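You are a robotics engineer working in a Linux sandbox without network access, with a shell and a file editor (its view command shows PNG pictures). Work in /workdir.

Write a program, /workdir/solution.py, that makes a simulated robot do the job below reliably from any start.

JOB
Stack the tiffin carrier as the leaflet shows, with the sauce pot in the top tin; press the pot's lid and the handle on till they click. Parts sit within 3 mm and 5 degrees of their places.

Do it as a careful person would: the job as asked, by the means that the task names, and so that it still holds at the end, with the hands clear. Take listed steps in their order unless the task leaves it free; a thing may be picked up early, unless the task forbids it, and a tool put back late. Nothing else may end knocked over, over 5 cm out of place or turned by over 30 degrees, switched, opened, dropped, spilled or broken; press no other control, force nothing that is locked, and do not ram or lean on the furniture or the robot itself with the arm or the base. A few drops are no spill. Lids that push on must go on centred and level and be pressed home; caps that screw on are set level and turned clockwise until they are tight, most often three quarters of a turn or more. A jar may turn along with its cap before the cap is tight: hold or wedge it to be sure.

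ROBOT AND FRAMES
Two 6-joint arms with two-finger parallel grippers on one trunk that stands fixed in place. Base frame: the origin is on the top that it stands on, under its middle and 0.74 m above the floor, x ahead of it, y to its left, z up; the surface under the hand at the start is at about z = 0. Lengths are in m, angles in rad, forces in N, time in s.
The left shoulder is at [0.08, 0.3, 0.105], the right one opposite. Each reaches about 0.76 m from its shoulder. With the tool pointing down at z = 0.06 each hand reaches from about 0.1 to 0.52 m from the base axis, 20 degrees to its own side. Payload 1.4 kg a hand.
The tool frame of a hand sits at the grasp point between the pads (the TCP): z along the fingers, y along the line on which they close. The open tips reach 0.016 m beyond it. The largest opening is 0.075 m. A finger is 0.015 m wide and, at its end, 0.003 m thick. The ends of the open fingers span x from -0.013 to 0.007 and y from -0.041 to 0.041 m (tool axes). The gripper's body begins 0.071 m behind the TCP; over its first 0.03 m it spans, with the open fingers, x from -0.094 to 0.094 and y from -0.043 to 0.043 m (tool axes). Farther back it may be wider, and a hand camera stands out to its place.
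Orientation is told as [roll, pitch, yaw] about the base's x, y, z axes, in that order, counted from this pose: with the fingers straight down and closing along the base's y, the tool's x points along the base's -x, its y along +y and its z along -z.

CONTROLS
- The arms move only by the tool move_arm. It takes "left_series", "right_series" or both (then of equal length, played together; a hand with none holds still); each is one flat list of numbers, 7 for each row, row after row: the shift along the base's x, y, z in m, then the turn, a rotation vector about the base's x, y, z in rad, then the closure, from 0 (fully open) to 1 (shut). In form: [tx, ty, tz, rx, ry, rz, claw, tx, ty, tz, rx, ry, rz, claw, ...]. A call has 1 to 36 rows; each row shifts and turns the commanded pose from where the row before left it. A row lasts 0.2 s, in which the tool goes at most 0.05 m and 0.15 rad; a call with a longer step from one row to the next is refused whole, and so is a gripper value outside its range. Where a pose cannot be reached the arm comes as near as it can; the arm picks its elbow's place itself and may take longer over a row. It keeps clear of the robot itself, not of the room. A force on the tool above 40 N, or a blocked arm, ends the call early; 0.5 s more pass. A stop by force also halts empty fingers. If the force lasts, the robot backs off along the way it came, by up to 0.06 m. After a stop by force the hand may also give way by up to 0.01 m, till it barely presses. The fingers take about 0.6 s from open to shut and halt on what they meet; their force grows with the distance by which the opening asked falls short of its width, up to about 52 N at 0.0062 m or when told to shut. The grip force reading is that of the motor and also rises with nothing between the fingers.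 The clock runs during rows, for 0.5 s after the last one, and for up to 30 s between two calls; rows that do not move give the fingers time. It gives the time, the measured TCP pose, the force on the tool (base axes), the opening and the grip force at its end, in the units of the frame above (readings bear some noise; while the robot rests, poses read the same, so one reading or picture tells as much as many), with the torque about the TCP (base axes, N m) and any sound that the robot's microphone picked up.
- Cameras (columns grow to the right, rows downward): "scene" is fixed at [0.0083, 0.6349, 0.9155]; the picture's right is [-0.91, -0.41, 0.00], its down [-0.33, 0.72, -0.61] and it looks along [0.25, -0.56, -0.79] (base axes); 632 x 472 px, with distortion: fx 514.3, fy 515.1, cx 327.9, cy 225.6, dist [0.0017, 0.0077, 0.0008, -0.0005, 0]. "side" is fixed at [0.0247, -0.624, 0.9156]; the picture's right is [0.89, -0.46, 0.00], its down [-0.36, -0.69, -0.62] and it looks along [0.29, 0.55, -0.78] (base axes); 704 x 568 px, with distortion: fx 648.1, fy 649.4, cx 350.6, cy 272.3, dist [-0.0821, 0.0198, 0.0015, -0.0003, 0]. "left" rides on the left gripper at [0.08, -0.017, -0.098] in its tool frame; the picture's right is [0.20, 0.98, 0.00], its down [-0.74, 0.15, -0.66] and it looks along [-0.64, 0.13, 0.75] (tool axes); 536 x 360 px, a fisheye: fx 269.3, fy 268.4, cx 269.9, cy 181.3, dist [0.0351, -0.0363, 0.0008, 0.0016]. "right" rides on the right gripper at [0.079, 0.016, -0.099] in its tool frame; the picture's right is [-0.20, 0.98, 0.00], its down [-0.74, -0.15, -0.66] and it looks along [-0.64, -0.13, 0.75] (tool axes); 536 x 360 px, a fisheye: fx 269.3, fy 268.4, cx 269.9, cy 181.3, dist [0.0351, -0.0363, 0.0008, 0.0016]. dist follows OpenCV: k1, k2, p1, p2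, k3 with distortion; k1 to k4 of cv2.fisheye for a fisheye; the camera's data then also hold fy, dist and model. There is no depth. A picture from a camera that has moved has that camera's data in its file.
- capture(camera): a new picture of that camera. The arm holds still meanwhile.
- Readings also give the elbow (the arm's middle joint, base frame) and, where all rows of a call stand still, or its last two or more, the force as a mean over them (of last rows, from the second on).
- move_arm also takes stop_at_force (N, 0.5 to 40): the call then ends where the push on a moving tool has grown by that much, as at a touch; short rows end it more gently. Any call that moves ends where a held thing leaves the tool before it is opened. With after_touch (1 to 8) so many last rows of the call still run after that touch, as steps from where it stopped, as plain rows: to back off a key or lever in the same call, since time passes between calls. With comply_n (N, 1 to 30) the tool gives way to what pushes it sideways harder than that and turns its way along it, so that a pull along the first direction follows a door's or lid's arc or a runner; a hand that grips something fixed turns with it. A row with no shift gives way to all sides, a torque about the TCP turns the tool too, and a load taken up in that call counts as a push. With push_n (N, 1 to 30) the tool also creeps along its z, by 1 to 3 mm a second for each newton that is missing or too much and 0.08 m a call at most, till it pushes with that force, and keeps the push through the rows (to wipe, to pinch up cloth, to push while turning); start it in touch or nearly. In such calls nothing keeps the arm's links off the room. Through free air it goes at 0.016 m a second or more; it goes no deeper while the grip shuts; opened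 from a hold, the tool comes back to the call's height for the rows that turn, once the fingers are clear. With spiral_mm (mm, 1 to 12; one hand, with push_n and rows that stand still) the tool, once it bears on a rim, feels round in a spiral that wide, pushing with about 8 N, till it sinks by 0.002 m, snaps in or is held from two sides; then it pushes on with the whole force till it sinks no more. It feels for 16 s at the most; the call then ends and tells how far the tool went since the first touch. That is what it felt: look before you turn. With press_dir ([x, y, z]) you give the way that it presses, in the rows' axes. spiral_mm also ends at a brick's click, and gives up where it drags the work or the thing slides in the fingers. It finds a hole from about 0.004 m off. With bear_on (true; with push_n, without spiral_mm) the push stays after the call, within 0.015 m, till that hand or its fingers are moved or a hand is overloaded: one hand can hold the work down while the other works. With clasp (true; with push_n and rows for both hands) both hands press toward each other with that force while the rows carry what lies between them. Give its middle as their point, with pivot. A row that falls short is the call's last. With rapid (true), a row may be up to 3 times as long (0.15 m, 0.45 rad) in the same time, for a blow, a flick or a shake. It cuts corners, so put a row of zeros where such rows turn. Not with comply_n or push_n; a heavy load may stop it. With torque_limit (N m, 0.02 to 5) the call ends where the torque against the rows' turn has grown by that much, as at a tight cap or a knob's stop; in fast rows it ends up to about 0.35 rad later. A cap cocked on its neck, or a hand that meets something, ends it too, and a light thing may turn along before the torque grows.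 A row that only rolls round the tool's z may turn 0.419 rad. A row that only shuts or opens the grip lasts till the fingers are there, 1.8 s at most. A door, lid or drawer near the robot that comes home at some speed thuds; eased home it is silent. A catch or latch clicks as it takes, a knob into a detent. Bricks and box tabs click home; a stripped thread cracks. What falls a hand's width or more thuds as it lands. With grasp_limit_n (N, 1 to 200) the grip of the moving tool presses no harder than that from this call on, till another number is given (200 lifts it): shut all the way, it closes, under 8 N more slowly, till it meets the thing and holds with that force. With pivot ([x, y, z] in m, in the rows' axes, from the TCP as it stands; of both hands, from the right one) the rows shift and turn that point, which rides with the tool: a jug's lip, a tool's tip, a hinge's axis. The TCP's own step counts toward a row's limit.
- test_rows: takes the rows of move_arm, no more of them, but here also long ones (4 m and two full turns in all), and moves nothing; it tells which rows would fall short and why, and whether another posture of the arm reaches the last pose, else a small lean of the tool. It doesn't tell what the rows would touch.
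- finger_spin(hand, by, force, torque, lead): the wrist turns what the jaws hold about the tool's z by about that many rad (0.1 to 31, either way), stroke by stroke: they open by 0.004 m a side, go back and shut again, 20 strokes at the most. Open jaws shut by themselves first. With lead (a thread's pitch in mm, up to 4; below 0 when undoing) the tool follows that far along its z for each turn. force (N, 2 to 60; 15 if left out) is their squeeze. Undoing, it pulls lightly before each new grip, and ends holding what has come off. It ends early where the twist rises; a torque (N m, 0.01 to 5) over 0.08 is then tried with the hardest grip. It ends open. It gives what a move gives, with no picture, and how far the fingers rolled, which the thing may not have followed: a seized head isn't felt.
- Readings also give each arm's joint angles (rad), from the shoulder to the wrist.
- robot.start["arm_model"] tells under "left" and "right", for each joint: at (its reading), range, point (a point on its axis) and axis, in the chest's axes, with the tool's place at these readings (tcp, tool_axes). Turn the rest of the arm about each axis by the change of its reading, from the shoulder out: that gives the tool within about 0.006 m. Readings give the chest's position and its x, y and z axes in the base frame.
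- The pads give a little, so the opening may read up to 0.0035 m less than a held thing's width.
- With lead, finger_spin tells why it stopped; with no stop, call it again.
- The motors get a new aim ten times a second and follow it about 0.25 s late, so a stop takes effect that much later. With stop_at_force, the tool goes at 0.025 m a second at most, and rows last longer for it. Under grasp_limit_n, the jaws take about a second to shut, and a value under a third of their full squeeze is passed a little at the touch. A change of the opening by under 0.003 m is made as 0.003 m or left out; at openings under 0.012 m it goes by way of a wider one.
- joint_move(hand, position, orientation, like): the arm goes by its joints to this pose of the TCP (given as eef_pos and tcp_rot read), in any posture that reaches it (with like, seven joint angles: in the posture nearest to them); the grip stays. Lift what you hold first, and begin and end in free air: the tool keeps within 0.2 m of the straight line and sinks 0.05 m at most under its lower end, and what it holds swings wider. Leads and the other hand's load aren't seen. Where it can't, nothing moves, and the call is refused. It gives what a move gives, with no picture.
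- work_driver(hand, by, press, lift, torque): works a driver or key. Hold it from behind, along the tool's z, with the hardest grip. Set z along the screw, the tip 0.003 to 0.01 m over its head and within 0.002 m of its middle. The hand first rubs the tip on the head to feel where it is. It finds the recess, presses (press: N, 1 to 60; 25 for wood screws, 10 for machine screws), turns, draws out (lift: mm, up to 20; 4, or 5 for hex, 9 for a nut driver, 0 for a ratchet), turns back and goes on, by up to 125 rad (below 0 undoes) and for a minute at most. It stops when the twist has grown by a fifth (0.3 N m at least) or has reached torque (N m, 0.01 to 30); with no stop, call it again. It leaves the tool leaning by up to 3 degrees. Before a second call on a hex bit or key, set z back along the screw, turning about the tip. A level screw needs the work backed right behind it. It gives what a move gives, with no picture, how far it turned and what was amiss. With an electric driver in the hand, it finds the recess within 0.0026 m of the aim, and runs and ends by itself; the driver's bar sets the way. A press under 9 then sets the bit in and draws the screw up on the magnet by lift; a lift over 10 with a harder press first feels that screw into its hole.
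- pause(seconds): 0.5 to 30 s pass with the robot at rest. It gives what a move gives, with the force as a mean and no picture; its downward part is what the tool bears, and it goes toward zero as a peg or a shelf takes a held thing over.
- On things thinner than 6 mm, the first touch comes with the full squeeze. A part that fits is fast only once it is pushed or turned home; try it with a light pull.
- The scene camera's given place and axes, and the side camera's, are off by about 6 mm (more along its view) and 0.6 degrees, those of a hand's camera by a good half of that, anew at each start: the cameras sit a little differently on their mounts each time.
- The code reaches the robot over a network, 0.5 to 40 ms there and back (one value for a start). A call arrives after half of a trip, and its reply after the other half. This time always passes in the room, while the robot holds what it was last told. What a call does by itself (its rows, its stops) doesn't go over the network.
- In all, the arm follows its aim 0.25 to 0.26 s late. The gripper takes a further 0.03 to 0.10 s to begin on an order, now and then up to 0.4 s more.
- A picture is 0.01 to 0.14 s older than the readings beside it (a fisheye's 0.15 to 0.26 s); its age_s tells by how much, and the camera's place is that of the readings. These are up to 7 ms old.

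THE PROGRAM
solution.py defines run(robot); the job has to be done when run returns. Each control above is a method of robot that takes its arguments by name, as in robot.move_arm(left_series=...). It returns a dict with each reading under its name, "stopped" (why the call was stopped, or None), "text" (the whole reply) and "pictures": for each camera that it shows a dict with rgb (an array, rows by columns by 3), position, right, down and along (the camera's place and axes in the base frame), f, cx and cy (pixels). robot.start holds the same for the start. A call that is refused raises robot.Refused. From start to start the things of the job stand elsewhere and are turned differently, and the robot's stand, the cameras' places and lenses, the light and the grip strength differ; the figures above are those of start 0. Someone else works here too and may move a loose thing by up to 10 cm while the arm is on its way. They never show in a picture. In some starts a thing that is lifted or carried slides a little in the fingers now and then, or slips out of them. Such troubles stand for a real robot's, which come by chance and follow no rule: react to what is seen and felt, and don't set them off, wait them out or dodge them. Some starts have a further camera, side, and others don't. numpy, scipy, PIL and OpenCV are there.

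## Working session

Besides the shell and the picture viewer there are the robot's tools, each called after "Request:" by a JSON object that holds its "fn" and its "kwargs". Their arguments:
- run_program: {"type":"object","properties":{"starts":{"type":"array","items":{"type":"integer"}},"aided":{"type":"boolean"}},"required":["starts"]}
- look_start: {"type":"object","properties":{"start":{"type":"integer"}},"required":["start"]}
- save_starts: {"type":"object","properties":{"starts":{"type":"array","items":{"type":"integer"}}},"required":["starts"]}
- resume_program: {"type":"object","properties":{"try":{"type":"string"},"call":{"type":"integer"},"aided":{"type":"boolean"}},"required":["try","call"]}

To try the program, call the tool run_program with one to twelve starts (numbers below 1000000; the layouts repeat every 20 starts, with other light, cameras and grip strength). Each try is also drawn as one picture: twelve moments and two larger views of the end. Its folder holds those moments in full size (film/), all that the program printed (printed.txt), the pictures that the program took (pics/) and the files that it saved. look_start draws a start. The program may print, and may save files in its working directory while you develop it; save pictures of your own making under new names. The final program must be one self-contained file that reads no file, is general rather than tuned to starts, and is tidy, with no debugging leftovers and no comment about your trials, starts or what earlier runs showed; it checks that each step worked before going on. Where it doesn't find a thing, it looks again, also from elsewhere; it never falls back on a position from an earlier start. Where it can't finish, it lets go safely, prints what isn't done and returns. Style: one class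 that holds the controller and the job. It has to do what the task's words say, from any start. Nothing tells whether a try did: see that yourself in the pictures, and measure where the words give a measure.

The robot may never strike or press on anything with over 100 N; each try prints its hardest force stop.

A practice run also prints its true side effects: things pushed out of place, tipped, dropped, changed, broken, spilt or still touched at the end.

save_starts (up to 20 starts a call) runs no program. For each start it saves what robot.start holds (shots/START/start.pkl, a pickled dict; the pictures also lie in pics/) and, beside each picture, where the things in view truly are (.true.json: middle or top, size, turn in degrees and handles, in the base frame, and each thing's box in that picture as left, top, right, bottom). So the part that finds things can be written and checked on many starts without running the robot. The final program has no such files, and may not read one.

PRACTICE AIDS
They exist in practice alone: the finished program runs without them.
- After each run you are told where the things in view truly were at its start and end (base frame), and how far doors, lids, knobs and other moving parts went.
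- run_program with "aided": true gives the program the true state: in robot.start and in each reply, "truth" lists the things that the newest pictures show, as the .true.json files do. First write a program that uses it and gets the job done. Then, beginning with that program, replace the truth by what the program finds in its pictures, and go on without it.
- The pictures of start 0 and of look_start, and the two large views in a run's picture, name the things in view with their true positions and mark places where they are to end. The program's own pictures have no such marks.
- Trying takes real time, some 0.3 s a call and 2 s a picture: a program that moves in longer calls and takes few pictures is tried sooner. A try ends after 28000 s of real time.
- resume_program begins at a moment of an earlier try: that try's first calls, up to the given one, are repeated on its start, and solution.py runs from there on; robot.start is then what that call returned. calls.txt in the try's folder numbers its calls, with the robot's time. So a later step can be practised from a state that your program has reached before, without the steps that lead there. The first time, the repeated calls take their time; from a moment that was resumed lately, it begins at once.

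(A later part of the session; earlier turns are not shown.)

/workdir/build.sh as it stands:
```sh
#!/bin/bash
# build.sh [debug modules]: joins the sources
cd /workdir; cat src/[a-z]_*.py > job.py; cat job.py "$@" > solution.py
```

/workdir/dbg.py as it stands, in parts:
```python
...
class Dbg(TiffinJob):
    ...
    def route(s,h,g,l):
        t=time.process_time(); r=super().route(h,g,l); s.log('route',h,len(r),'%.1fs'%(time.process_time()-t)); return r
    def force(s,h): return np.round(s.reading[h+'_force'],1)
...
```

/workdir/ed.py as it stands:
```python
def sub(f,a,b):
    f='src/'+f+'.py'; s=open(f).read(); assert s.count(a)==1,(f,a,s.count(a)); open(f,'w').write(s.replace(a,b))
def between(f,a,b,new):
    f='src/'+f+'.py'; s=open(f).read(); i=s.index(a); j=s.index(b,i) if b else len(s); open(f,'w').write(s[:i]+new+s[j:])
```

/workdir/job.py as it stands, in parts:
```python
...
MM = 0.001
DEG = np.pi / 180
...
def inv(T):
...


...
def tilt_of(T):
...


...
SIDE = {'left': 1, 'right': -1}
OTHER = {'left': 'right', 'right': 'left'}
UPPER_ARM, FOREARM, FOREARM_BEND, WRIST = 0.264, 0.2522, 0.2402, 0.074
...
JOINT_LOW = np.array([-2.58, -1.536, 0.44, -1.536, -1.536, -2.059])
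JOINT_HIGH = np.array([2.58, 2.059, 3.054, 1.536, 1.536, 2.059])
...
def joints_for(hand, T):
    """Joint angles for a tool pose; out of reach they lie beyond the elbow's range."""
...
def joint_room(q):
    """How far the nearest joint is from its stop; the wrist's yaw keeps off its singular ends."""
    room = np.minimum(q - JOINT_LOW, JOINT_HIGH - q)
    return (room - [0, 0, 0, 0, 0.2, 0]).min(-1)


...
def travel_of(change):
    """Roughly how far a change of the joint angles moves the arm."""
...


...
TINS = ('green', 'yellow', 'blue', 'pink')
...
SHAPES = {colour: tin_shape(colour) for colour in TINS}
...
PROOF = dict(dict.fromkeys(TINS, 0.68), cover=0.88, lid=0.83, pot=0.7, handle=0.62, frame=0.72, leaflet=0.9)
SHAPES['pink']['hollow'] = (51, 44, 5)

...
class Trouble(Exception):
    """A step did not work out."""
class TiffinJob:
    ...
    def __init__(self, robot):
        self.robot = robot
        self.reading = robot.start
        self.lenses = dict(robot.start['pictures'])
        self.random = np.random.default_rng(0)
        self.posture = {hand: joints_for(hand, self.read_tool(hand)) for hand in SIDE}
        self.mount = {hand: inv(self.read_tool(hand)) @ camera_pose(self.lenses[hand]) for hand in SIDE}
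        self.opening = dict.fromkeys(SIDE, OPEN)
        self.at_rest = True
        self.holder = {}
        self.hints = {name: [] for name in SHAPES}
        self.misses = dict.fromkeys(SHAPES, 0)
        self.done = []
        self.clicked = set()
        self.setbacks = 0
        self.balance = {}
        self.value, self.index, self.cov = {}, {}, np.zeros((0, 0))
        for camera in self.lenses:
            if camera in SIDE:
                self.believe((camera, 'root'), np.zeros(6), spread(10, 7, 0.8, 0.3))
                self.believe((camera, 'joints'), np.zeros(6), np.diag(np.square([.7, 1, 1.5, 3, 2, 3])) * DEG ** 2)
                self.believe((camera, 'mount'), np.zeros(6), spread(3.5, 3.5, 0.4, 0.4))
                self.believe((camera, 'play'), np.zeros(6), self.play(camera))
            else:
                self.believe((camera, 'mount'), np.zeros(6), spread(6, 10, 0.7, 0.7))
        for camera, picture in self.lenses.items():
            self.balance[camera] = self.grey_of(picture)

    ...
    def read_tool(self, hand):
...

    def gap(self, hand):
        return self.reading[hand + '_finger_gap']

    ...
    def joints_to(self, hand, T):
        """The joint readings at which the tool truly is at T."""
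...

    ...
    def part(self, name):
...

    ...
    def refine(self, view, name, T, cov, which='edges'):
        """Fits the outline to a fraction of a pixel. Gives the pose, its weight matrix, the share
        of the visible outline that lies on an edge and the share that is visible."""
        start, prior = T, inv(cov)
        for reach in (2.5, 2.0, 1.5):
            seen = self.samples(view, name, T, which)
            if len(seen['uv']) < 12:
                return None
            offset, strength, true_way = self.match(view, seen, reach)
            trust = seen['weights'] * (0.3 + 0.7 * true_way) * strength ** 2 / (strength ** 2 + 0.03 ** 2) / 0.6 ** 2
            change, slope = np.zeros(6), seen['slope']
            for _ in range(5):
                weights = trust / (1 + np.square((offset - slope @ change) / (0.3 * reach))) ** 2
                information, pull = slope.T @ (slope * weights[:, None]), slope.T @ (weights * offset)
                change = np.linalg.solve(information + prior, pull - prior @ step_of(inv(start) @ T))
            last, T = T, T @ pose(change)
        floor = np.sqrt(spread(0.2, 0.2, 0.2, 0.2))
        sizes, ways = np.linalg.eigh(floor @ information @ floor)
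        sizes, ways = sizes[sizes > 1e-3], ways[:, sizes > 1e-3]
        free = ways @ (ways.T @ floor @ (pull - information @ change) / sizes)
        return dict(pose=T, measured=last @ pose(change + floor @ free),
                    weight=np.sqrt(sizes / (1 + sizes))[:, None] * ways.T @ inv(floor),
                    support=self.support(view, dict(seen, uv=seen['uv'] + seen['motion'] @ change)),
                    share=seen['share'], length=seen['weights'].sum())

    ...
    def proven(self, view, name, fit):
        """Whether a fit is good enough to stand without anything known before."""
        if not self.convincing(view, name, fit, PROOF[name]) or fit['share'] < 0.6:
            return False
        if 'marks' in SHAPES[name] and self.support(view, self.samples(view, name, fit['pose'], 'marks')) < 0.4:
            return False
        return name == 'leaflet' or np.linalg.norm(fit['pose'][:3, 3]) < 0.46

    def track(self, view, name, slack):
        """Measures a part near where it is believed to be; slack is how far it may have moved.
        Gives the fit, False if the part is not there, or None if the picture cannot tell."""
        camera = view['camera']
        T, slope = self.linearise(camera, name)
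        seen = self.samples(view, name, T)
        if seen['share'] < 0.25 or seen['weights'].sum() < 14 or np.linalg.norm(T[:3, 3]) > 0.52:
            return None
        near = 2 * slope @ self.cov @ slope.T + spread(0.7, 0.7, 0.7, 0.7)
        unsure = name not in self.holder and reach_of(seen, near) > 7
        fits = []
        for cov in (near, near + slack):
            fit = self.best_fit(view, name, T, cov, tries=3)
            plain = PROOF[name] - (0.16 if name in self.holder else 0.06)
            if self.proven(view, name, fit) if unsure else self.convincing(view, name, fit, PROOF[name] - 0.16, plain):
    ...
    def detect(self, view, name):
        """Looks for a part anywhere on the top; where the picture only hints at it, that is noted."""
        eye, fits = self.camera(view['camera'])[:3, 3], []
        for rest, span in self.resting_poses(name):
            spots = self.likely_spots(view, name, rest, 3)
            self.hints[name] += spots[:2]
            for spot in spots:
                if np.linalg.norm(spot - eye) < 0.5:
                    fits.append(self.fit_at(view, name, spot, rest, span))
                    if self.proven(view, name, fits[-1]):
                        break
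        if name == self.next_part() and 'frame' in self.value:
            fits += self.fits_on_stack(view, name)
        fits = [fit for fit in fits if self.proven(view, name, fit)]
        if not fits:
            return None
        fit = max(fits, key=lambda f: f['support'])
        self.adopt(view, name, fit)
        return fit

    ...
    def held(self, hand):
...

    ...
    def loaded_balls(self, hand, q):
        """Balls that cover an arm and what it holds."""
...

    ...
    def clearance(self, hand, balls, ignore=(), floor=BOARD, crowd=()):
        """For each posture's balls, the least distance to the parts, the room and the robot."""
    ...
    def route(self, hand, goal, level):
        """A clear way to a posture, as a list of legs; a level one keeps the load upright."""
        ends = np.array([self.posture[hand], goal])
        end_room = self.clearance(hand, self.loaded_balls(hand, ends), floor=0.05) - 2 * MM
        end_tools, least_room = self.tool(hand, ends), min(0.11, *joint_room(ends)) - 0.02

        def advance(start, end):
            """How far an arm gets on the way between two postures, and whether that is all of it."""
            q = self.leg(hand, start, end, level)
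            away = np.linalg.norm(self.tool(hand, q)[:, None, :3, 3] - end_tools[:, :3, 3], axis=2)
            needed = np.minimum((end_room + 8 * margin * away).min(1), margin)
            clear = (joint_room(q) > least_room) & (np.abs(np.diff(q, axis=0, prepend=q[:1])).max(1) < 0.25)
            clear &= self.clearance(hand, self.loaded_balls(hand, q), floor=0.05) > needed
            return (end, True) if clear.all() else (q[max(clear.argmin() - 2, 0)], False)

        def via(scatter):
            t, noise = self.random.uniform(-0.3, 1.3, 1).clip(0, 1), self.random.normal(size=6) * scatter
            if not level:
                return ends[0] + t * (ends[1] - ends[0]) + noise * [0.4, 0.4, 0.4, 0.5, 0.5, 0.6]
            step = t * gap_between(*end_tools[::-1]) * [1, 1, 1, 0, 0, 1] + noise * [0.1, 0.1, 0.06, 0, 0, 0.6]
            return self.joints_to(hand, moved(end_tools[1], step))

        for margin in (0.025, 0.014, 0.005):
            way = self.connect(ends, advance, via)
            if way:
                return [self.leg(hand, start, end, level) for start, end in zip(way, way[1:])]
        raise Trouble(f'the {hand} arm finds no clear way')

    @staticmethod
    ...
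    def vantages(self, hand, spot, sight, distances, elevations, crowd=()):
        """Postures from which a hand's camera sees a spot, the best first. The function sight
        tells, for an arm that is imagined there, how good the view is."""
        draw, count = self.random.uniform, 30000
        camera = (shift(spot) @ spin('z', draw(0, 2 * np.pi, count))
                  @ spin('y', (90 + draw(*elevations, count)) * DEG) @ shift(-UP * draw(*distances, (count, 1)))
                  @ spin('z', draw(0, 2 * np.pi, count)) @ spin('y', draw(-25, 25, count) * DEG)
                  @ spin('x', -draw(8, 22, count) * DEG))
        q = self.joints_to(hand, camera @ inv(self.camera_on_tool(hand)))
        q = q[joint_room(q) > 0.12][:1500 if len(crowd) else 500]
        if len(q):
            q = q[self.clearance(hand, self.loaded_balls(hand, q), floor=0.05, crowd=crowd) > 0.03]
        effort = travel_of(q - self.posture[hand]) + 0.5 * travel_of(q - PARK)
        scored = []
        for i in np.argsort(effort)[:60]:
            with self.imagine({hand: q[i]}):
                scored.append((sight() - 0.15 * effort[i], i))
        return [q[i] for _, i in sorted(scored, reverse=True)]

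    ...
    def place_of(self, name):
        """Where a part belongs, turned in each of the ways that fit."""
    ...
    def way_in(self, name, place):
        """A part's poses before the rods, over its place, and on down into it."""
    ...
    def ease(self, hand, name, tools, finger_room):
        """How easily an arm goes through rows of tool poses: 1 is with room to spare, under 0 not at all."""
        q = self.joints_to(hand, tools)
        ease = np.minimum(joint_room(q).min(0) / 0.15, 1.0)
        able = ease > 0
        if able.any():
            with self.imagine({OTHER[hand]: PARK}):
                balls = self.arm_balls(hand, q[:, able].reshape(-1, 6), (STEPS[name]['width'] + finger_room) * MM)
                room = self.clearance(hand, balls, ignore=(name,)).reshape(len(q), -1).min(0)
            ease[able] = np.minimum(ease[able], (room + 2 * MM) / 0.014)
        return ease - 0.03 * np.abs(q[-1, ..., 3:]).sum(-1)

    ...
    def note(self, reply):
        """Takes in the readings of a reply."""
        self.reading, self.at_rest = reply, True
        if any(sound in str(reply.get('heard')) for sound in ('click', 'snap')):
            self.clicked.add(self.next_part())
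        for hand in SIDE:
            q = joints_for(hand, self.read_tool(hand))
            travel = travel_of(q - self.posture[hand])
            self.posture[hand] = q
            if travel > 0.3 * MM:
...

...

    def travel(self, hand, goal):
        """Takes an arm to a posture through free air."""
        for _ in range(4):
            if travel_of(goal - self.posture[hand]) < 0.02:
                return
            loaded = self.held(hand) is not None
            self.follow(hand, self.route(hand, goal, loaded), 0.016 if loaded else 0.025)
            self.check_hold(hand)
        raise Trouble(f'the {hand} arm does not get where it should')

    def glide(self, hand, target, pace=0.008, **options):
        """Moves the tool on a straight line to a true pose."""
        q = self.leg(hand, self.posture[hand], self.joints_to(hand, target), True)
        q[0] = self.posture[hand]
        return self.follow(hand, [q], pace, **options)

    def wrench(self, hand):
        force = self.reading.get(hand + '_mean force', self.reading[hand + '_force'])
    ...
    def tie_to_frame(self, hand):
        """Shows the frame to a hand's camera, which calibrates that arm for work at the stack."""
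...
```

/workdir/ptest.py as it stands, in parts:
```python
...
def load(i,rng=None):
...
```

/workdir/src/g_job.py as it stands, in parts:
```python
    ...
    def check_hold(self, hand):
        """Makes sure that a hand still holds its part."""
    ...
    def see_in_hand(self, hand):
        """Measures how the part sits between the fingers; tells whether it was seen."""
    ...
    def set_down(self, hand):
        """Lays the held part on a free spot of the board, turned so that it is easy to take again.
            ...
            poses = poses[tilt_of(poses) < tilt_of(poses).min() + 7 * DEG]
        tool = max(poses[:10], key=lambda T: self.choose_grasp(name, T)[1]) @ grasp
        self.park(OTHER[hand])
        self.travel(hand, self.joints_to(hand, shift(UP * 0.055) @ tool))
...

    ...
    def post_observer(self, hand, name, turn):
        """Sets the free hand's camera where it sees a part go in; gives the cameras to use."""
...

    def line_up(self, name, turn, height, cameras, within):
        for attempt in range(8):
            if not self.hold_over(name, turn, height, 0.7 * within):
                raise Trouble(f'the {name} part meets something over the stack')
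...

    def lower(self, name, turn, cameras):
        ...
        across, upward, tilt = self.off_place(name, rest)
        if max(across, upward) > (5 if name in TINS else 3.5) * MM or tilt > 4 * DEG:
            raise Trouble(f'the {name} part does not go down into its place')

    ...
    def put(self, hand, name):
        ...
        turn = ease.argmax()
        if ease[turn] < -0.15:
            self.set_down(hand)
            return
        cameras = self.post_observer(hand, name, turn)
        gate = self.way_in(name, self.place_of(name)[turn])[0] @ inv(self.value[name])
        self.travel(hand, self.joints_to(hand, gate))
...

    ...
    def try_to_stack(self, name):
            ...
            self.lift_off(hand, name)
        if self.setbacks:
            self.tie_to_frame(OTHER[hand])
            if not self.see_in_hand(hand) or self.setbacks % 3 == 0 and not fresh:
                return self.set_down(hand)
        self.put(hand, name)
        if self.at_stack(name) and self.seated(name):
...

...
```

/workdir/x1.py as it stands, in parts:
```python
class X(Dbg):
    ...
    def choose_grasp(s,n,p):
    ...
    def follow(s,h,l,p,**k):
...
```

```bash
cd /workdir && export OMP_NUM_THREADS=1 && cp -r src src_024 && python ptest.py 1 > p_before.txt; cat > e1.py <<'E'
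from ed import *
sub('a_geo','''    """How far the nearest joint is from its stop; the wrist's yaw keeps off its singular ends."""
    room = np.minimum(q - JOINT_LOW, JOINT_HIGH - q)
    return (room - [0, 0, 0, 0, 0.2, 0]).min(-1)
''','''    """How far the nearest joint is from its stop. The wrist also keeps off the singular ends
    of its yaw, and off the axis that the whole arm swings about."""
    room = np.minimum(q - JOINT_LOW, JOINT_HIGH - q) - [0, 0, 0, 0, 0.2, 0]
    reach = 0.02 + np.sin(np.cumsum(q[..., 1:4], -1) - [0, FOREARM_BEND, 0]) @ [UPPER_ARM, FOREARM, WRIST]
    return np.minimum(room.min(-1), (reach - 0.04) / 0.15)
''')
sub('b_see','''        self.posture = {hand: joints_for(hand, self.read_tool(hand)) for hand in SIDE}
''','''        self.posture = {hand: self.read_joints(hand) for hand in SIDE}
''')
sub('b_see','''    def gap(self, hand):
''','''    def read_joints(self, hand):
        """The joint angles that go with the tool's reading, which is the finer one of the two."""
        rough = np.delete(self.reading[hand + '_joint angles'], 2) - [0, 0, 0, 0, np.pi / 2, 0]
        rough[[0, 4, 5]] *= -SIDE[hand]
        fine = joints_for(hand, self.read_tool(hand))
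        return fine if np.abs(fine - rough).max() < 0.1 else rough

    def gap(self, hand):
''')
sub('e_move','''            q = joints_for(hand, self.read_tool(hand))
''','''            q = self.read_joints(hand)
''')
sub('b_see','''        return name == 'leaflet' or np.linalg.norm(fit['pose'][:3, 3]) < 0.46
''','''        return np.linalg.norm(fit['pose'][:3, 3]) < FARTHEST[name]
''')
sub('b_see','''np.linalg.norm(T[:3, 3]) > 0.52:''','''np.linalg.norm(T[:3, 3]) > FARTHEST[name] + 0.06:''')
sub('c_find','''np.linalg.norm(spot - eye) < 0.5:''','''np.linalg.norm(spot - eye) < FARTHEST[name] + 0.04:''')
sub('a_geo','''SHAPES['pink']['hollow']''','''# From how far away a part can be told.
FARTHEST = dict(dict.fromkeys(SHAPES, 0.46), frame=0.55, leaflet=2)
SHAPES['pink']['hollow']''')
sub('d_plan','''        q = q[joint_room(q) > 0.12][:1500 if len(crowd) else 500]
        if len(q):
            q = q[self.clearance(hand, self.loaded_balls(hand, q), floor=0.05, crowd=crowd) > 0.03]
''','''        q, rest = q[:0], q[joint_room(q) > 0.12]
        while len(rest) and len(q) < 100:
            some, rest = rest[:500], rest[500:]
            room = self.clearance(hand, self.loaded_balls(hand, some), floor=0.05, crowd=crowd)
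            q = np.vstack([q, some[room > 0.03]])
''')
sub('d_plan','''        ease = np.minimum(joint_room(q).min(0) / 0.15, 1.0)
''','''        ease = np.interp(joint_room(q).min(0), [-3, 0, 0.1, 0.3], [-20, 0, 0.6, 1])
''')
E
python e1.py && ./build.sh dbg.py x1.py && python ptest.py 1 > p_after.txt; paste -d'\n' p_before.txt p_after.txt; python - <<'E'
import pickle,glob
from job import *
import rp
mx=0
for run in ('runs/024_start333','runs/024_start337'):
  for f in sorted(glob.glob(run+'/s[0-9]*.pkl'))[::3]:
    s=pickle.load(open(f,'rb'))
    for h in SIDE:
        rough=np.delete(s['reading'][h+'_joint angles'],2)-[0,0,0,0,np.pi/2,0]; rough[[0,4,5]]*=-SIDE[h]
        d=np.abs(rough-s['state']['posture'][h]).max()
        if d>0.02: print(f,h,d.round(3),rough.round(2),s['state']['posture'][h].round(2))
        else: mx=max(mx,d)
print(mx)
E
```

```text
 0 R 0.97 33|R 0.98 33|R 0.30 27|L 0.97 30|L 0.49 25|R 0.47 25|L 0.96 30|R 0.91 55 5s
 0 R 0.97 33|R 0.98 33|R 0.30 27|L 0.97 33|L 0.49 25|R 0.47 25|L 0.96 30|R 0.91 55 5s
 1 R 0.93 42|L 0.90 30|L 0.91 30|L 0.94 30|L 0.48 25|L 0.48 30|L 0.96 25|L 0.93 90 4s
 1 R 0.93 42|L 0.83 36|L 0.91 33|L 0.94 33|L 0.48 25|L 0.48 30|L 0.97 30|L 0.93 90 4s
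 2 R 0.97 33|R 0.97 33|R 0.92 33|L 0.96 33|L 0.39 30|R 0.47 30|L 0.96 30|R 0.45 55 4s
 2 R 0.97 36|R 0.97 36|R 0.92 36|L 0.96 36|L 0.39 30|R 0.47 30|L 0.97 35|R 0.45 55 5s
 3 R 0.91 42|L 0.07 24|L 0.92 33|L 0.94 27|L 0.48 25|L 0.49 40|L 0.96 25|R 0.92 90 4s
 3 R 0.90 42|L 0.06 24|L 0.92 33|L 0.94 33|L 0.48 25|L 0.49 40|L 0.97 30|R 0.92 90 4s
 4 R 0.95 42|L 0.90 30|L 0.95 33|L 0.94 27|L 0.48 25|L 0.49 40|L 0.96 25|L 0.77 57 4s
 4 R 0.95 42|L 0.66 36|L 0.95 33|L 0.95 33|L 0.48 25|L 0.49 40|L 0.97 30|L 0.77 57 4s
 5 R 0.94 33|R 0.98 42|R 0.93 33|L 0.93 33|L 0.39 30|R 0.47 30|L 0.96 30|R 0.45 55 4s
 5 R 0.90 36|R 0.98 42|R 0.92 36|L 0.94 39|L 0.39 30|R 0.47 30|L 0.97 35|R 0.45 55 4s
 6 R 0.95 42|L 0.94 30|L 0.94 33|L 0.96 27|L 0.48 25|R 0.47 40|L 0.96 25|R 0.86 90 4s
 6 R 0.93 42|L 0.93 33|L 0.92 39|L 0.96 33|L 0.48 25|R 0.47 40|L 0.97 30|R 0.70 90 3s
 7 R 0.98 42|L 0.92 30|R 0.93 42|L 0.97 27|L 0.48 25|R 0.47 40|L 0.96 25|L 0.77 57 4s
 7 R 0.98 45|L 0.92 36|R 0.93 42|L 0.97 33|L 0.48 25|R 0.47 40|L 0.97 30|L 0.77 57 4s
 8 R 0.95 36|R 0.92 42|L 0.96 30|L 0.93 30|L 0.51 20|R 0.48 30|L 0.96 25|R 0.87 99 5s
 8 R 0.95 36|R 0.92 42|L 0.96 33|L 0.93 36|L 0.49 25|R 0.48 30|L 0.97 30|R 0.87 99 5s
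 9 R 0.97 33|R 0.34 45|R 0.97 33|L 0.95 33|L 0.39 30|R 0.47 30|L 0.96 30|R 0.89 90 4s
 9 R 0.97 36|R 0.34 45|R 0.98 36|L 0.94 36|L 0.39 30|R 0.47 30|L 0.97 35|R 0.89 90 4s
10 R 0.96 39|L 0.96 30|L 0.96 33|L 0.93 33|L 0.48 25|R 0.47 35|L 0.96 30|L 0.74 56 4s
10 R 0.97 42|L 0.95 33|L 0.96 33|L 0.93 39|L 0.48 25|R 0.47 35|L 0.96 30|L 0.74 56 4s
11 R 0.95 36|R 0.94 36|L 0.96 33|L 0.94 27|L 0.51 20|R 0.48 30|L 0.96 25|R 0.93 55 5s
11 R 0.95 36|R 0.93 36|L 0.96 33|L 0.94 33|L 0.49 25|R 0.48 30|L 0.97 30|R 0.93 55 5s
12 R 0.98 36|L 0.06 27|R 0.93 36|L 0.92 27|L 0.58 20|R 0.48 35|L 0.96 25|R 0.89 55 5s
12 R 0.98 39|L 0.06 27|R 0.93 39|L 0.93 33|L 0.58 20|R 0.48 35|L 0.96 30|R 0.89 55 4s
13 R 0.98 36|L 0.91 30|L 0.98 36|L 0.94 30|L 0.48 25|R 0.47 35|L 0.96 30|L 0.74 56 4s
13 R 0.99 39|L 0.91 33|L 0.98 36|L 0.93 33|L 0.48 25|R 0.47 35|L 0.96 30|L 0.74 56 4s
14 R 0.98 39|L 0.91 36|L 0.98 36|L 0.97 33|L 0.39 30|R 0.47 30|L 0.96 30|R 0.89 90 4s
14 R 0.98 39|L 0.91 39|L 0.98 36|L 0.97 36|L 0.39 30|R 0.47 30|L 0.97 35|R 0.89 90 4s
15 R 0.96 39|L 0.92 33|R 0.95 33|L 0.97 33|L 0.39 30|R 0.47 30|L 0.96 30|R 0.45 55 4s
15 R 0.96 39|L 0.92 36|R 0.94 36|L 0.97 36|L 0.39 30|R 0.47 30|L 0.97 35|R 0.45 55 4s
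16 R 0.98 36|R 0.94 45|R 0.95 33|L 0.97 33|L 0.39 30|R 0.47 30|L 0.96 30|R-11.40 90 (0.87) 4s
16 R 0.98 36|R 0.94 45|R 0.95 36|L 0.97 36|L 0.39 30|R 0.47 30|L 0.97 35|R-11.40 90 (0.85) 5s
17 R 0.97 33|L 0.96 33|L 0.96 33|L 0.97 33|L 0.39 30|R 0.47 30|L 0.96 30|L 0.77 82 4s
17 R 0.97 36|L 0.95 36|L 0.96 36|L 0.97 36|L 0.39 30|R 0.47 30|L 0.97 35|L 0.77 82 5s
18 R 0.98 36|L 0.92 30|R 0.94 42|L 0.96 30|L 0.48 25|R 0.47 35|L 0.96 30|L 0.74 56 4s
18 R 0.99 39|L 0.91 33|R 0.94 42|L 0.96 33|L 0.48 25|R 0.47 35|L 0.96 30|L 0.74 56 4s
19 R 0.95 42|L 0.93 36|R 0.91 42|L 0.97 27|L 0.48 25|R 0.47 40|L 0.96 25|R 0.80 80 4s
19 R 0.95 42|L 0.93 36|R 0.87 42|L 0.97 33|L 0.48 25|R 0.47 40|L 0.97 30|R 0.66 80 4s
runs/024_start337/s121.pkl left 3.13 [-0.38 -0.96  1.72  1.18 -0.34 -0.71] [ 2.73 -0.61  1.76  3.18  0.37  2.42]
runs/024_start337/s124.pkl left 3.13 [-0.38 -0.96  1.72  1.18 -0.34 -0.71] [ 2.73 -0.61  1.76  3.18  0.37  2.42]
0.0062657916638197975
```

```bash
cd /workdir && export OMP_NUM_THREADS=1 && cat > e2.py <<'E'
from ed import *
sub('d_plan','''        """A clear way to a posture, as a list of legs; a level one keeps the load upright."""''',
'''        """A clear way to a posture as a list of legs, or None; a level one keeps the load upright."""''')
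sub('d_plan','''        raise Trouble(f'the {hand} arm finds no clear way')
''','''        return None
''')
between('e_move','    def travel(self','    def glide','''    def travel(self, hand, goal):
        """Takes an arm to a posture through free air. Its load is kept level; only if there is
        no such way, and nothing can spill, it may swing."""
        for _ in range(4):
            if travel_of(goal - self.posture[hand]) < 0.02:
                return
            name = self.held(hand)
            legs = name and self.route(hand, goal, True)
            if not legs and (name not in TINS + ('pot',) or tilt_of(self.part(name)) > 30 * DEG):
                legs = self.route(hand, goal, False)
            if not legs:
                raise Trouble(f'the {hand} arm finds no clear way')
            self.follow(hand, legs, 0.016 if name else 0.025)
            self.check_hold(hand)
        raise Trouble(f'the {hand} arm does not get where it should')

''')
sub('g_job','''        tool = max(poses[:10], key=lambda T: self.choose_grasp(name, T)[1]) @ grasp
''','''        effort = travel_of(self.joints_to(hand, poses @ grasp) - self.posture[hand])
        poses = poses[effort <= np.quantile(effort, 0.5 if name == 'pot' else 1)]
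        tool = max(poses[:10], key=lambda T: self.choose_grasp(name, T)[1]) @ grasp
''')
sub('g_job','''    def line_up(self, name, turn, height, cameras, within):
        for attempt in range(8):
''','''    def room_to_place(self, name, turn):
        """How far the arm keeps from its stops on the way in, as the part now sits in the fingers."""
        tools = self.way_in(name, self.place_of(name)[turn])[1:] @ inv(self.value[name])
        return joint_room(self.joints_to(self.holder[name], tools)).min()

    def line_up(self, name, turn, height, cameras, within):
        """Corrects the held part at a height over its place till the cameras see it there."""
        for attempt in range(8):
            if self.room_to_place(name, turn) < 0.015:
                raise Trouble(f'the {name} part has turned in the fingers')
''')
sub('g_job','''        if ease[turn] < -0.15:
            self.set_down(hand)
            return
        cameras = self.post_observer(hand, name, turn)
''','''        if ease[turn] < -0.15 or self.room_to_place(name, turn) < 0.035:
            self.set_down(hand)
            return
        if self.setbacks:
            self.tie_to_frame(OTHER[hand])
        cameras = self.post_observer(hand, name, turn)
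''')
sub('g_job','''        if self.setbacks:
            self.tie_to_frame(OTHER[hand])
            if not self.see_in_hand(hand) or self.setbacks % 3 == 0 and not fresh:
                return self.set_down(hand)
''','''        if not fresh and (not self.see_in_hand(hand) or self.setbacks % 3 == 0):
            return self.set_down(hand)
''')
sub('g_job','''        if max(across, upward) > (5 if name in TINS else 3.5) * MM or tilt > 4 * DEG:''',
'''        if max(across, upward) > (6.5 if name in TINS else 3.5) * MM or tilt > 4 * DEG:''')
E
python e2.py && sed -i "s/s.log('route',h,len(r),/s.log('route',h,r and len(r),/" dbg.py && ./build.sh dbg.py x1.py && python -c "import solution"; grep -n "def put" -A32 src/g_job.py | sed -n 18,50p
```

```text
91-        room = np.min([self.part_distance(other, placed(poses, skin)).min(-1)
92-                       for other in self.known() if other != name], 0)
93-        poses = poses[room > (0.06 if name == 'pot' else 0.025)]
94-        tools = poses @ grasp
95-        tools = np.array([shift(UP * 0.055) @ tools, self.backed_off(name, tools, 0.024), tools])
96-        poses = poses[self.ease(hand, name, tools, LEAVING_ROOM) > 0.15]
97-        if not len(poses):
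98-            raise Trouble(f'there is no spot to set the {name} part down')
99-        if name == 'pot':
100-            poses = poses[tilt_of(poses) < tilt_of(poses).min() + 7 * DEG]
101-        effort = travel_of(self.joints_to(hand, poses @ grasp) - self.posture[hand])
102-        poses = poses[effort <= np.quantile(effort, 0.5 if name == 'pot' else 1)]
103-        tool = max(poses[:10], key=lambda T: self.choose_grasp(name, T)[1]) @ grasp
104-        self.park(OTHER[hand])
105-        self.travel(hand, self.joints_to(hand, shift(UP * 0.055) @ tool))
106-        self.put_down(hand, tool)
--
212:    def put(self, hand, name):
213-        """Carries the held part to the stack and sets it into its place."""
214-        step = STEPS[name]
215-        ease = self.ease_of_placing(hand, name, inv(self.value[name])[None])[:, 0]
216-        turn = ease.argmax()
217-        if ease[turn] < -0.15 or self.room_to_place(name, turn) < 0.035:
218-            self.set_down(hand)
219-            return
220-        if self.setbacks:
221-            self.tie_to_frame(OTHER[hand])
222-        cameras = self.post_observer(hand, name, turn)
223-        gate = self.way_in(name, self.place_of(name)[turn])[0] @ inv(self.value[name])
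224-        self.travel(hand, self.joints_to(hand, gate))
225-        self.watch(name, cameras)
226-        self.creep(hand, self.way_in(name, self.place_of(name)[turn])[0] @ inv(self.value[name]), 2.5 * MM)
227-        if step['entry'] < step['hover']:
```

Request:
{"fn": "run_program", "kwargs": {"starts": [336,337,338,339,323,340,355,352], "aided": true}}

```text
start 336: the program ran to its end; ended at 1434 s after 911 calls; force stops 0; side effects: none; picture: runs/025_start336/film.png
truly, at the start (base frame, m): green tiffin tin middle [0.531, -0.345, 0.031], turned -146.0 degrees; yellow tiffin tin middle [0.222, 0.219, 0.03], turned -39.0 degrees; blue tiffin tin middle [0.222, -0.036, 0.03], turned 159.0 degrees; pink tiffin tin middle [0.538, 0.327, 0.031], turned -36.0 degrees; white sauce pot middle [0.359, 0.358, 0.022], turned 29.0 degrees; cream tiffin cover middle [0.47, 0.165, 0.022], turned -90.0 degrees; red pot lid middle [0.378, -0.276, 0.016], turned -164.0 degrees; tiffin handle middle [0.5, -0.085, 0.019], turned 93.0 degrees; tiffin frame middle [0.405, 0.0, 0.113], turned -90.0 degrees; grey drying board middle [0.385, 0.0, 0.004], turned -90.0 degrees; label feeder middle [0.321, -0.65, 0.038], turned -90.0 degrees; delivery label middle [0.295, -0.65, 0.075], turned -90.0 degrees; tiffin carrier leaflet middle [0.637, 0.0, 0.133], turned -90.0 degrees
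truly, at the end (base frame, m): green tiffin tin middle [0.406, 0.0, 0.035], turned -90.0 degrees; yellow tiffin tin middle [0.405, 0.001, 0.076], turned -91.0 degrees; blue tiffin tin middle [0.405, 0.001, 0.117], turned 89.0 degrees; pink tiffin tin middle [0.405, 0.001, 0.158], turned -90.0 degrees; white sauce pot middle [0.404, 0.002, 0.155], turned 19.0 degrees; cream tiffin cover middle [0.405, 0.002, 0.19], turned -116.0 degrees; red pot lid middle [0.404, 0.002, 0.166], turned -59.0 degrees; tiffin handle middle [0.405, 0.0, 0.234], turned 90.0 degrees; delivery label middle [0.295, -0.65, 0.075], turned -90.0 degrees; tiffin frame middle [0.405, 0.0, 0.113], turned -90.0 degrees; grey drying board middle [0.385, 0.0, 0.004], turned -90.0 degrees; label feeder middle [0.321, -0.65, 0.038], turned -90.0 degrees; prawn dumpling pack middle [0.125, -0.665, 0.02], turned -87.0 degrees
The tiffin carrier is stacked and closed.
[281|553] TROUBLE the blue part slipped out of the fingers
[308|582] TROUBLE the blue part slipped out of the fingers
[605|1107]    ! move_arm {'stopped': 'stopped in row 13 (right hand): the held thing left 
[607|1108] TROUBLE the lid part slipped out of the fingers
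[693|1257]    ! move_arm {'heard': 'snap'}
[888|1709]    ! move_arm {'heard': 'snap'}
911 calls

start 337: the program ran to its end; ended at 1249 s after 815 calls; force stops 0; side effects: none; picture: runs/025_start337/film.png
truly, at the start (base frame, m): green tiffin tin middle [0.485, -0.315, 0.031], turned -173.0 degrees; yellow tiffin tin middle [0.3, 0.2, 0.031], turned -95.0 degrees; blue tiffin tin middle [0.222, -0.14, 0.03], turned 79.0 degrees; pink tiffin tin middle [0.47, 0.383, 0.031], turned 162.0 degrees; white sauce pot middle [0.318, 0.328, 0.022], turned 150.0 degrees; cream tiffin cover middle [0.47, 0.165, 0.022], turned -90.0 degrees; red pot lid middle [0.315, -0.412, 0.016], turned -74.0 degrees; tiffin handle middle [0.374, -0.153, 0.019], turned -149.0 degrees; tiffin frame middle [0.405, 0.0, 0.113], turned -90.0 degrees; grey drying board middle [0.385, 0.0, 0.004], turned -90.0 degrees; tiffin carrier leaflet middle [0.639, 0.012, 0.133], turned -90.0 degrees; label feeder middle [0.321, -0.65, 0.038], turned -90.0 degrees; delivery label middle [0.295, -0.65, 0.075], turned -90.0 degrees
truly, at the end (base frame, m): green tiffin tin middle [0.406, 0.0, 0.035], turned -90.0 degrees; yellow tiffin tin middle [0.406, -0.001, 0.076], turned -89.0 degrees; blue tiffin tin middle [0.406, 0.0, 0.117], turned 91.0 degrees; pink tiffin tin middle [0.406, 0.0, 0.158], turned 90.0 degrees; white sauce pot middle [0.407, 0.001, 0.155], turned 127.0 degrees; cream tiffin cover middle [0.407, 0.0, 0.19], turned -110.0 degrees; red pot lid middle [0.407, 0.001, 0.166], turned 9.0 degrees; tiffin handle middle [0.406, 0.0, 0.234], turned 90.0 degrees; delivery label middle [0.295, -0.65, 0.075], turned -90.0 degrees; tiffin frame middle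 [0.406, 0.0, 0.113], turned -90.0 degrees; grey drying board middle [0.385, 0.0, 0.004], turned -90.0 degrees; label feeder middle [0.321, -0.65, 0.038], turned -90.0 degrees; prawn dumpling pack middle [0.125, -0.665, 0.02], turned -87.0 degrees
truly, parts that move: brown carton left top flap turns from 90 (shut) to 0 (open) degrees: 0 at the start, 0 to 0 on the way, 0 at the end
The tiffin carrier is stacked and closed.
[609|1171]    ! move_arm {'heard': 'snap'}
[794|1586]    ! move_arm {'heard': 'snap'}
815 calls

start 338: the program ran to its end; ended at 1542 s after 994 calls; force stops 0; side effects: none; picture: runs/025_start338/film.png
truly, at the start (base frame, m): green tiffin tin middle [0.546, -0.344, 0.03], turned -148.0 degrees; yellow tiffin tin middle [0.21, 0.246, 0.028], turned 12.0 degrees; blue tiffin tin middle [0.243, -0.044, 0.031], turned -19.0 degrees; pink tiffin tin middle [0.517, 0.388, 0.031], turned -6.0 degrees; white sauce pot middle [0.358, 0.382, 0.022], turned -148.0 degrees; cream tiffin cover middle [0.47, 0.215, 0.022], turned -90.0 degrees; red pot lid middle [0.315, -0.308, 0.016], turned -55.0 degrees; tiffin handle middle [0.453, -0.11, 0.037], turned 0.0 degrees; tiffin frame middle [0.405, 0.05, 0.113], turned -90.0 degrees; grey drying board middle [0.385, 0.05, 0.004], turned -90.0 degrees; label feeder middle [0.321, -0.6, 0.038], turned -90.0 degrees; delivery label middle [0.295, -0.6, 0.075], turned -90.0 degrees; tiffin carrier leaflet middle [0.637, 0.05, 0.133], turned -90.0 degrees; prawn dumpling pack middle [0.125, -0.615, 0.02], turned -87.0 degrees
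truly, at the end (base frame, m): green tiffin tin middle [0.406, 0.05, 0.035], turned -90.0 degrees; yellow tiffin tin middle [0.406, 0.049, 0.076], turned -90.0 degrees; blue tiffin tin middle [0.406, 0.049, 0.117], turned -90.0 degrees; pink tiffin tin middle [0.405, 0.049, 0.158], turned -90.0 degrees; cream tiffin cover middle [0.406, 0.049, 0.19], turned -114.0 degrees; red pot lid middle [0.404, 0.048, 0.166], turned -5.0 degrees; tiffin handle middle [0.405, 0.05, 0.234], turned -90.0 degrees; delivery label middle [0.295, -0.6, 0.075], turned -90.0 degrees; label feeder middle [0.321, -0.6, 0.038], turned -90.0 degrees; tiffin frame middle [0.405, 0.05, 0.113], turned -90.0 degrees; grey drying board middle [0.385, 0.05, 0.004], turned -90.0 degrees; prawn dumpling pack middle [0.125, -0.615, 0.02], turned -87.0 degrees; chicken dumpling pack middle [0.025, -0.615, 0.02], turned -87.0 degrees
The tiffin carrier is stacked and closed.
[187|353] TROUBLE the green part is not seen at the stack
[667|1180] TROUBLE the lid part has turned in the fingers
[670|1187] SETDOWN
[811|1485]    ! move_arm {'head pan, tilt': [-0.063, 0.962], 'heard': 'snap'}
[975|1907]    ! move_arm {'head pan, tilt': [-0.063, 0.962], 'heard': 'snap'}
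994 calls

start 339: the program ran to its end; ended at 1270 s after 780 calls; force stops 0; side effects: none; picture: runs/025_start339/film.png
truly, at the start (base frame, m): green tiffin tin middle [0.507, -0.254, 0.031], turned -4.0 degrees; yellow tiffin tin middle [0.219, 0.296, 0.029], turned 157.0 degrees; blue tiffin tin middle [0.212, -0.039, 0.028], turned 94.0 degrees; pink tiffin tin middle [0.478, 0.494, 0.031], turned 142.0 degrees; white sauce pot middle [0.331, 0.482, 0.022], turned 141.0 degrees; cream tiffin cover middle [0.47, 0.265, 0.022], turned -90.0 degrees; red pot lid middle [0.342, -0.314, 0.016], turned -3.0 degrees; tiffin handle middle [0.423, -0.088, 0.019], turned 111.0 degrees; tiffin frame middle [0.405, 0.1, 0.113], turned -90.0 degrees; grey drying board middle [0.385, 0.1, 0.004], turned -90.0 degrees; label feeder middle [0.321, -0.55, 0.038], turned -90.0 degrees; delivery label middle [0.295, -0.55, 0.075], turned -90.0 degrees; tiffin carrier leaflet middle [0.637, 0.1, 0.133], turned -90.0 degrees; prawn dumpling pack middle [0.125, -0.565, 0.02], turned -87.0 degrees
truly, at the end (base frame, m): green tiffin tin middle [0.406, 0.1, 0.035], turned 89.0 degrees; yellow tiffin tin middle [0.406, 0.099, 0.076], turned 89.0 degrees; blue tiffin tin middle [0.406, 0.1, 0.117], turned 89.0 degrees; pink tiffin tin middle [0.405, 0.099, 0.158], turned 90.0 degrees; white sauce pot middle [0.406, 0.1, 0.155], turned 101.0 degrees; cream tiffin cover middle [0.406, 0.099, 0.19], turned -112.0 degrees; red pot lid middle [0.406, 0.1, 0.166], turned 69.0 degrees; tiffin handle middle [0.406, 0.099, 0.234], turned 89.0 degrees; delivery label middle [0.295, -0.55, 0.075], turned -90.0 degrees; label feeder middle [0.321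, -0.55, 0.038], turned -90.0 degrees; tiffin frame middle [0.406, 0.099, 0.113], turned -91.0 degrees; grey drying board middle [0.385, 0.1, 0.004], turned -90.0 degrees; prawn dumpling pack middle [0.125, -0.565, 0.02], turned -87.0 degrees; chicken dumpling pack middle [0.025, -0.565, 0.02], turned -87.0 degrees
truly, parts that move: brown carton left top flap turns from 90 (shut) to 0 (open) degrees: 0 at the start, 0 to 0 on the way, 0 at the end
The tiffin carrier is stacked and closed.
[569|1140]    ! move_arm {'heard': 'snap'}
[757|1589]    ! move_arm {'stopped': 'stopped in row 11 (right hand): the arm was blocked;
780 calls

start 323: the program ran to its end; ended at 1256 s after 782 calls; force stops 0; side effects: none; picture: runs/025_start323/film.png
truly, at the start (base frame, m): green tiffin tin middle [0.505, -0.291, 0.031], turned -145.0 degrees; yellow tiffin tin middle [0.213, 0.218, 0.029], turned 76.0 degrees; blue tiffin tin middle [0.235, 0.016, 0.031], turned 176.0 degrees; pink tiffin tin middle [0.449, 0.455, 0.031], turned 29.0 degrees; white sauce pot middle [0.312, 0.352, 0.022], turned 28.0 degrees; cream tiffin cover middle [0.47, 0.265, 0.022], turned -90.0 degrees; red pot lid middle [0.338, -0.248, 0.016], turned -47.0 degrees; tiffin handle middle [0.432, -0.053, 0.019], turned -126.0 degrees; tiffin frame middle [0.405, 0.1, 0.113], turned -90.0 degrees; grey drying board middle [0.385, 0.1, 0.004], turned -90.0 degrees; label feeder middle [0.321, -0.55, 0.038], turned -90.0 degrees; delivery label middle [0.295, -0.55, 0.075], turned -90.0 degrees; tiffin carrier leaflet middle [0.637, 0.1, 0.133], turned -90.0 degrees; prawn dumpling pack middle [0.125, -0.565, 0.02], turned -87.0 degrees
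truly, at the end (base frame, m): green tiffin tin middle [0.406, 0.101, 0.035], turned -90.0 degrees; yellow tiffin tin middle [0.406, 0.099, 0.076], turned 90.0 degrees; blue tiffin tin middle [0.406, 0.1, 0.117], turned -90.0 degrees; pink tiffin tin middle [0.405, 0.1, 0.158], turned -91.0 degrees; white sauce pot middle [0.406, 0.099, 0.155], turned 5.0 degrees; cream tiffin cover middle [0.406, 0.1, 0.19], turned -120.0 degrees; red pot lid middle [0.406, 0.099, 0.166], turned -4.0 degrees; tiffin handle middle [0.405, 0.1, 0.234], turned 90.0 degrees; delivery label middle [0.295, -0.55, 0.075], turned -90.0 degrees; label feeder middle [0.321, -0.55, 0.038], turned -90.0 degrees; tiffin frame middle [0.405, 0.1, 0.113], turned -90.0 degrees; grey drying board middle [0.385, 0.1, 0.004], turned -90.0 degrees; prawn dumpling pack middle [0.125, -0.565, 0.02], turned -87.0 degrees; chicken dumpling pack middle [0.025, -0.565, 0.02], turned -87.0 degrees
truly, parts that move: brown carton left top flap turns from 90 (shut) to 0 (open) degrees: 0 at the start, 0 to 0 on the way, 0 at the end; brown carton left wall turns from 90 (shut) to 0 (open) degrees: 2 at the start, 2 to 2 on the way, 2 at the end
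The tiffin carrier is stacked and closed.
[159|326] SETDOWN
[610|1126]    ! move_arm {'head pan, tilt': [0.115, 0.983], 'heard': 'snap'}
[769|1461]    ! move_arm {'head pan, tilt': [0.115, 0.983], 'heard': 'snap'}
782 calls

start 340: the program ran to its end; ended at 1280 s after 764 calls; force stops 0; side effects: none; picture: runs/025_start340/film.png
truly, at the start (base frame, m): green tiffin tin middle [0.45, -0.392, 0.031], turned 4.0 degrees; yellow tiffin tin middle [0.196, 0.04, 0.031], turned 124.0 degrees; blue tiffin tin middle [0.214, -0.206, 0.031], turned 107.0 degrees; pink tiffin tin middle [0.494, 0.386, 0.03], turned -26.0 degrees; white sauce pot middle [0.314, 0.426, 0.02], turned 136.0 degrees; cream tiffin cover middle [0.42, 0.165, 0.022], turned -90.0 degrees; red pot lid middle [0.405, -0.259, 0.016], turned 136.0 degrees; tiffin handle middle [0.403, -0.16, 0.037], turned 0.0 degrees; tiffin frame middle [0.355, 0.0, 0.113], turned -90.0 degrees; grey drying board middle [0.335, 0.0, 0.004], turned -90.0 degrees; tiffin carrier leaflet middle [0.587, 0.0, 0.133], turned -90.0 degrees; label feeder middle [0.271, -0.65, 0.038], turned -90.0 degrees; delivery label middle [0.245, -0.65, 0.075], turned -90.0 degrees
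truly, at the end (base frame, m): green tiffin tin middle [0.356, 0.001, 0.035], turned 90.0 degrees; yellow tiffin tin middle [0.356, 0.001, 0.076], turned 90.0 degrees; blue tiffin tin middle [0.356, 0.0, 0.117], turned -90.0 degrees; pink tiffin tin middle [0.355, 0.001, 0.158], turned -90.0 degrees; white sauce pot middle [0.356, 0.0, 0.155], turned -9.0 degrees; cream tiffin cover middle [0.356, 0.0, 0.19], turned -121.0 degrees; red pot lid middle [0.356, 0.0, 0.166], turned -117.0 degrees; tiffin handle middle [0.355, 0.0, 0.234], turned 90.0 degrees; tiffin frame middle [0.355, 0.0, 0.113], turned -90.0 degrees; delivery label middle [0.245, -0.65, 0.075], turned -90.0 degrees; grey drying board middle [0.335, 0.0, 0.004], turned -90.0 degrees; label feeder middle [0.271, -0.65, 0.038], turned -90.0 degrees; prawn dumpling pack middle [0.075, -0.665, 0.02], turned -87.0 degrees
The tiffin carrier is stacked and closed.
[486|964] SETDOWN
[593|1194]    ! move_arm {'heard': 'snap'}
[744|1507]    ! move_arm {'heard': 'snap'}
764 calls

start 355: the program ran to its end; ended at 1239 s after 798 calls; force stops 0; side effects: none; picture: runs/025_start355/film.png
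truly, at the start (base frame, m): green tiffin tin middle [0.453, -0.316, 0.031], turned 83.0 degrees; yellow tiffin tin middle [0.236, 0.198, 0.031], turned -113.0 degrees; blue tiffin tin middle [0.235, -0.118, 0.031], turned -50.0 degrees; pink tiffin tin middle [0.519, 0.347, 0.031], turned 147.0 degrees; white sauce pot middle [0.339, 0.386, 0.022], turned 47.0 degrees; cream tiffin cover middle [0.439, 0.167, 0.022], turned -16.0 degrees; red pot lid middle [0.315, -0.339, 0.016], turned 90.0 degrees; tiffin handle middle [0.453, -0.16, 0.037], turned 0.0 degrees; tiffin frame middle [0.405, 0.0, 0.113], turned -90.0 degrees; grey drying board middle [0.385, 0.0, 0.004], turned -90.0 degrees; label feeder middle [0.321, -0.65, 0.038], turned -90.0 degrees; delivery label middle [0.295, -0.65, 0.075], turned -90.0 degrees; tiffin carrier leaflet middle [0.637, 0.0, 0.133], turned -90.0 degrees
truly, at the end (base frame, m): green tiffin tin middle [0.406, 0.001, 0.035], turned 90.0 degrees; yellow tiffin tin middle [0.406, 0.0, 0.076], turned -90.0 degrees; blue tiffin tin middle [0.405, 0.0, 0.117], turned -91.0 degrees; pink tiffin tin middle [0.405, -0.001, 0.157], turned 90.0 degrees; white sauce pot middle [0.405, -0.003, 0.155], turned -45.0 degrees; cream tiffin cover middle [0.406, -0.002, 0.19], turned -35.0 degrees; red pot lid middle [0.405, -0.003, 0.166], turned 102.0 degrees; tiffin handle middle [0.405, 0.0, 0.234], turned 89.0 degrees; delivery label middle [0.295, -0.65, 0.075], turned -90.0 degrees; tiffin frame middle [0.405, 0.0, 0.113], turned -90.0 degrees; grey drying board middle [0.385, 0.0, 0.004], turned -90.0 degrees; label feeder middle [0.321, -0.65, 0.038], turned -90.0 degrees; prawn dumpling pack middle [0.125, -0.665, 0.02],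 turned -87.0 degrees
The tiffin carrier is stacked and closed.
[587|1127]    ! move_arm {'heard': 'snap'}
[779|1493]    ! move_arm {'heard': 'snap'}
798 calls

start 352: the program ran to its end; ended at 1721 s after 1117 calls; force stops 0; side effects: none; picture: runs/025_start352/film.png
truly, at the start (base frame, m): green tiffin tin middle [0.46, -0.249, 0.031], turned 23.0 degrees; yellow tiffin tin middle [0.159, 0.154, 0.028], turned -101.0 degrees; blue tiffin tin middle [0.21, -0.125, 0.031], turned 126.0 degrees; pink tiffin tin middle [0.389, 0.45, 0.031], turned -98.0 degrees; white sauce pot middle [0.276, 0.493, 0.022], turned -41.0 degrees; cream tiffin cover middle [0.393, 0.264, 0.022], turned 7.0 degrees; red pot lid middle [0.265, -0.304, 0.016], turned -137.0 degrees; tiffin handle middle [0.403, -0.06, 0.037], turned 0.0 degrees; tiffin frame middle [0.355, 0.1, 0.113], turned -90.0 degrees; grey drying board middle [0.335, 0.1, 0.004], turned -90.0 degrees; tiffin carrier leaflet middle [0.587, 0.1, 0.133], turned -90.0 degrees; label feeder middle [0.271, -0.55, 0.038], turned -90.0 degrees; delivery label middle [0.245, -0.55, 0.075], turned -90.0 degrees; prawn dumpling pack middle [0.075, -0.565, 0.02], turned -87.0 degrees
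truly, at the end (base frame, m): green tiffin tin middle [0.345, 0.097, 0.035], turned 89.0 degrees; yellow tiffin tin middle [0.345, 0.096, 0.076], turned -91.0 degrees; blue tiffin tin middle [0.344, 0.096, 0.117], turned 90.0 degrees; pink tiffin tin middle [0.343, 0.096, 0.158], turned -91.0 degrees; white sauce pot middle [0.342, 0.095, 0.155], turned -89.0 degrees; cream tiffin cover middle [0.343, 0.095, 0.19], turned -23.0 degrees; red pot lid middle [0.342, 0.095, 0.166], turned -108.0 degrees; tiffin handle middle [0.344, 0.097, 0.234], turned 89.0 degrees; delivery label middle [0.245, -0.55, 0.075], turned -90.0 degrees; label feeder middle [0.271, -0.55, 0.038], turned -90.0 degrees; tiffin frame middle [0.344, 0.097, 0.113], turned -91.0 degrees; grey drying board middle [0.335, 0.1, 0.004], turned -90.0 degrees; prawn dumpling pack middle [0.075, -0.565, 0.02], turned -87.0 degrees; chicken dumpling pack middle [-0.025, -0.565, 0.02], turned -87.0 degrees; tiffin carrier leaflet middle [0.587, 0.1, 0.133], turned -90.0 degrees
truly, parts that move: brown carton left top flap turns from 90 (shut) to 0 (open) degrees: 0 at the start, 0 to 0 on the way, 0 at the end
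The tiffin carrier is stacked and closed.
[128|306] TROUBLE the green tin sticks on the rods
[153|404] SETDOWN
[305|712] SETDOWN
[349|787] TROUBLE the yellow part slipped out of the fingers
[859|1783]    ! move_arm {'heard': 'snap'}
[991|2026] TROUBLE the handle part slipped out of the fingers
[1097|2282]    ! move_arm {'heard': 'snap'}
1117 calls
```

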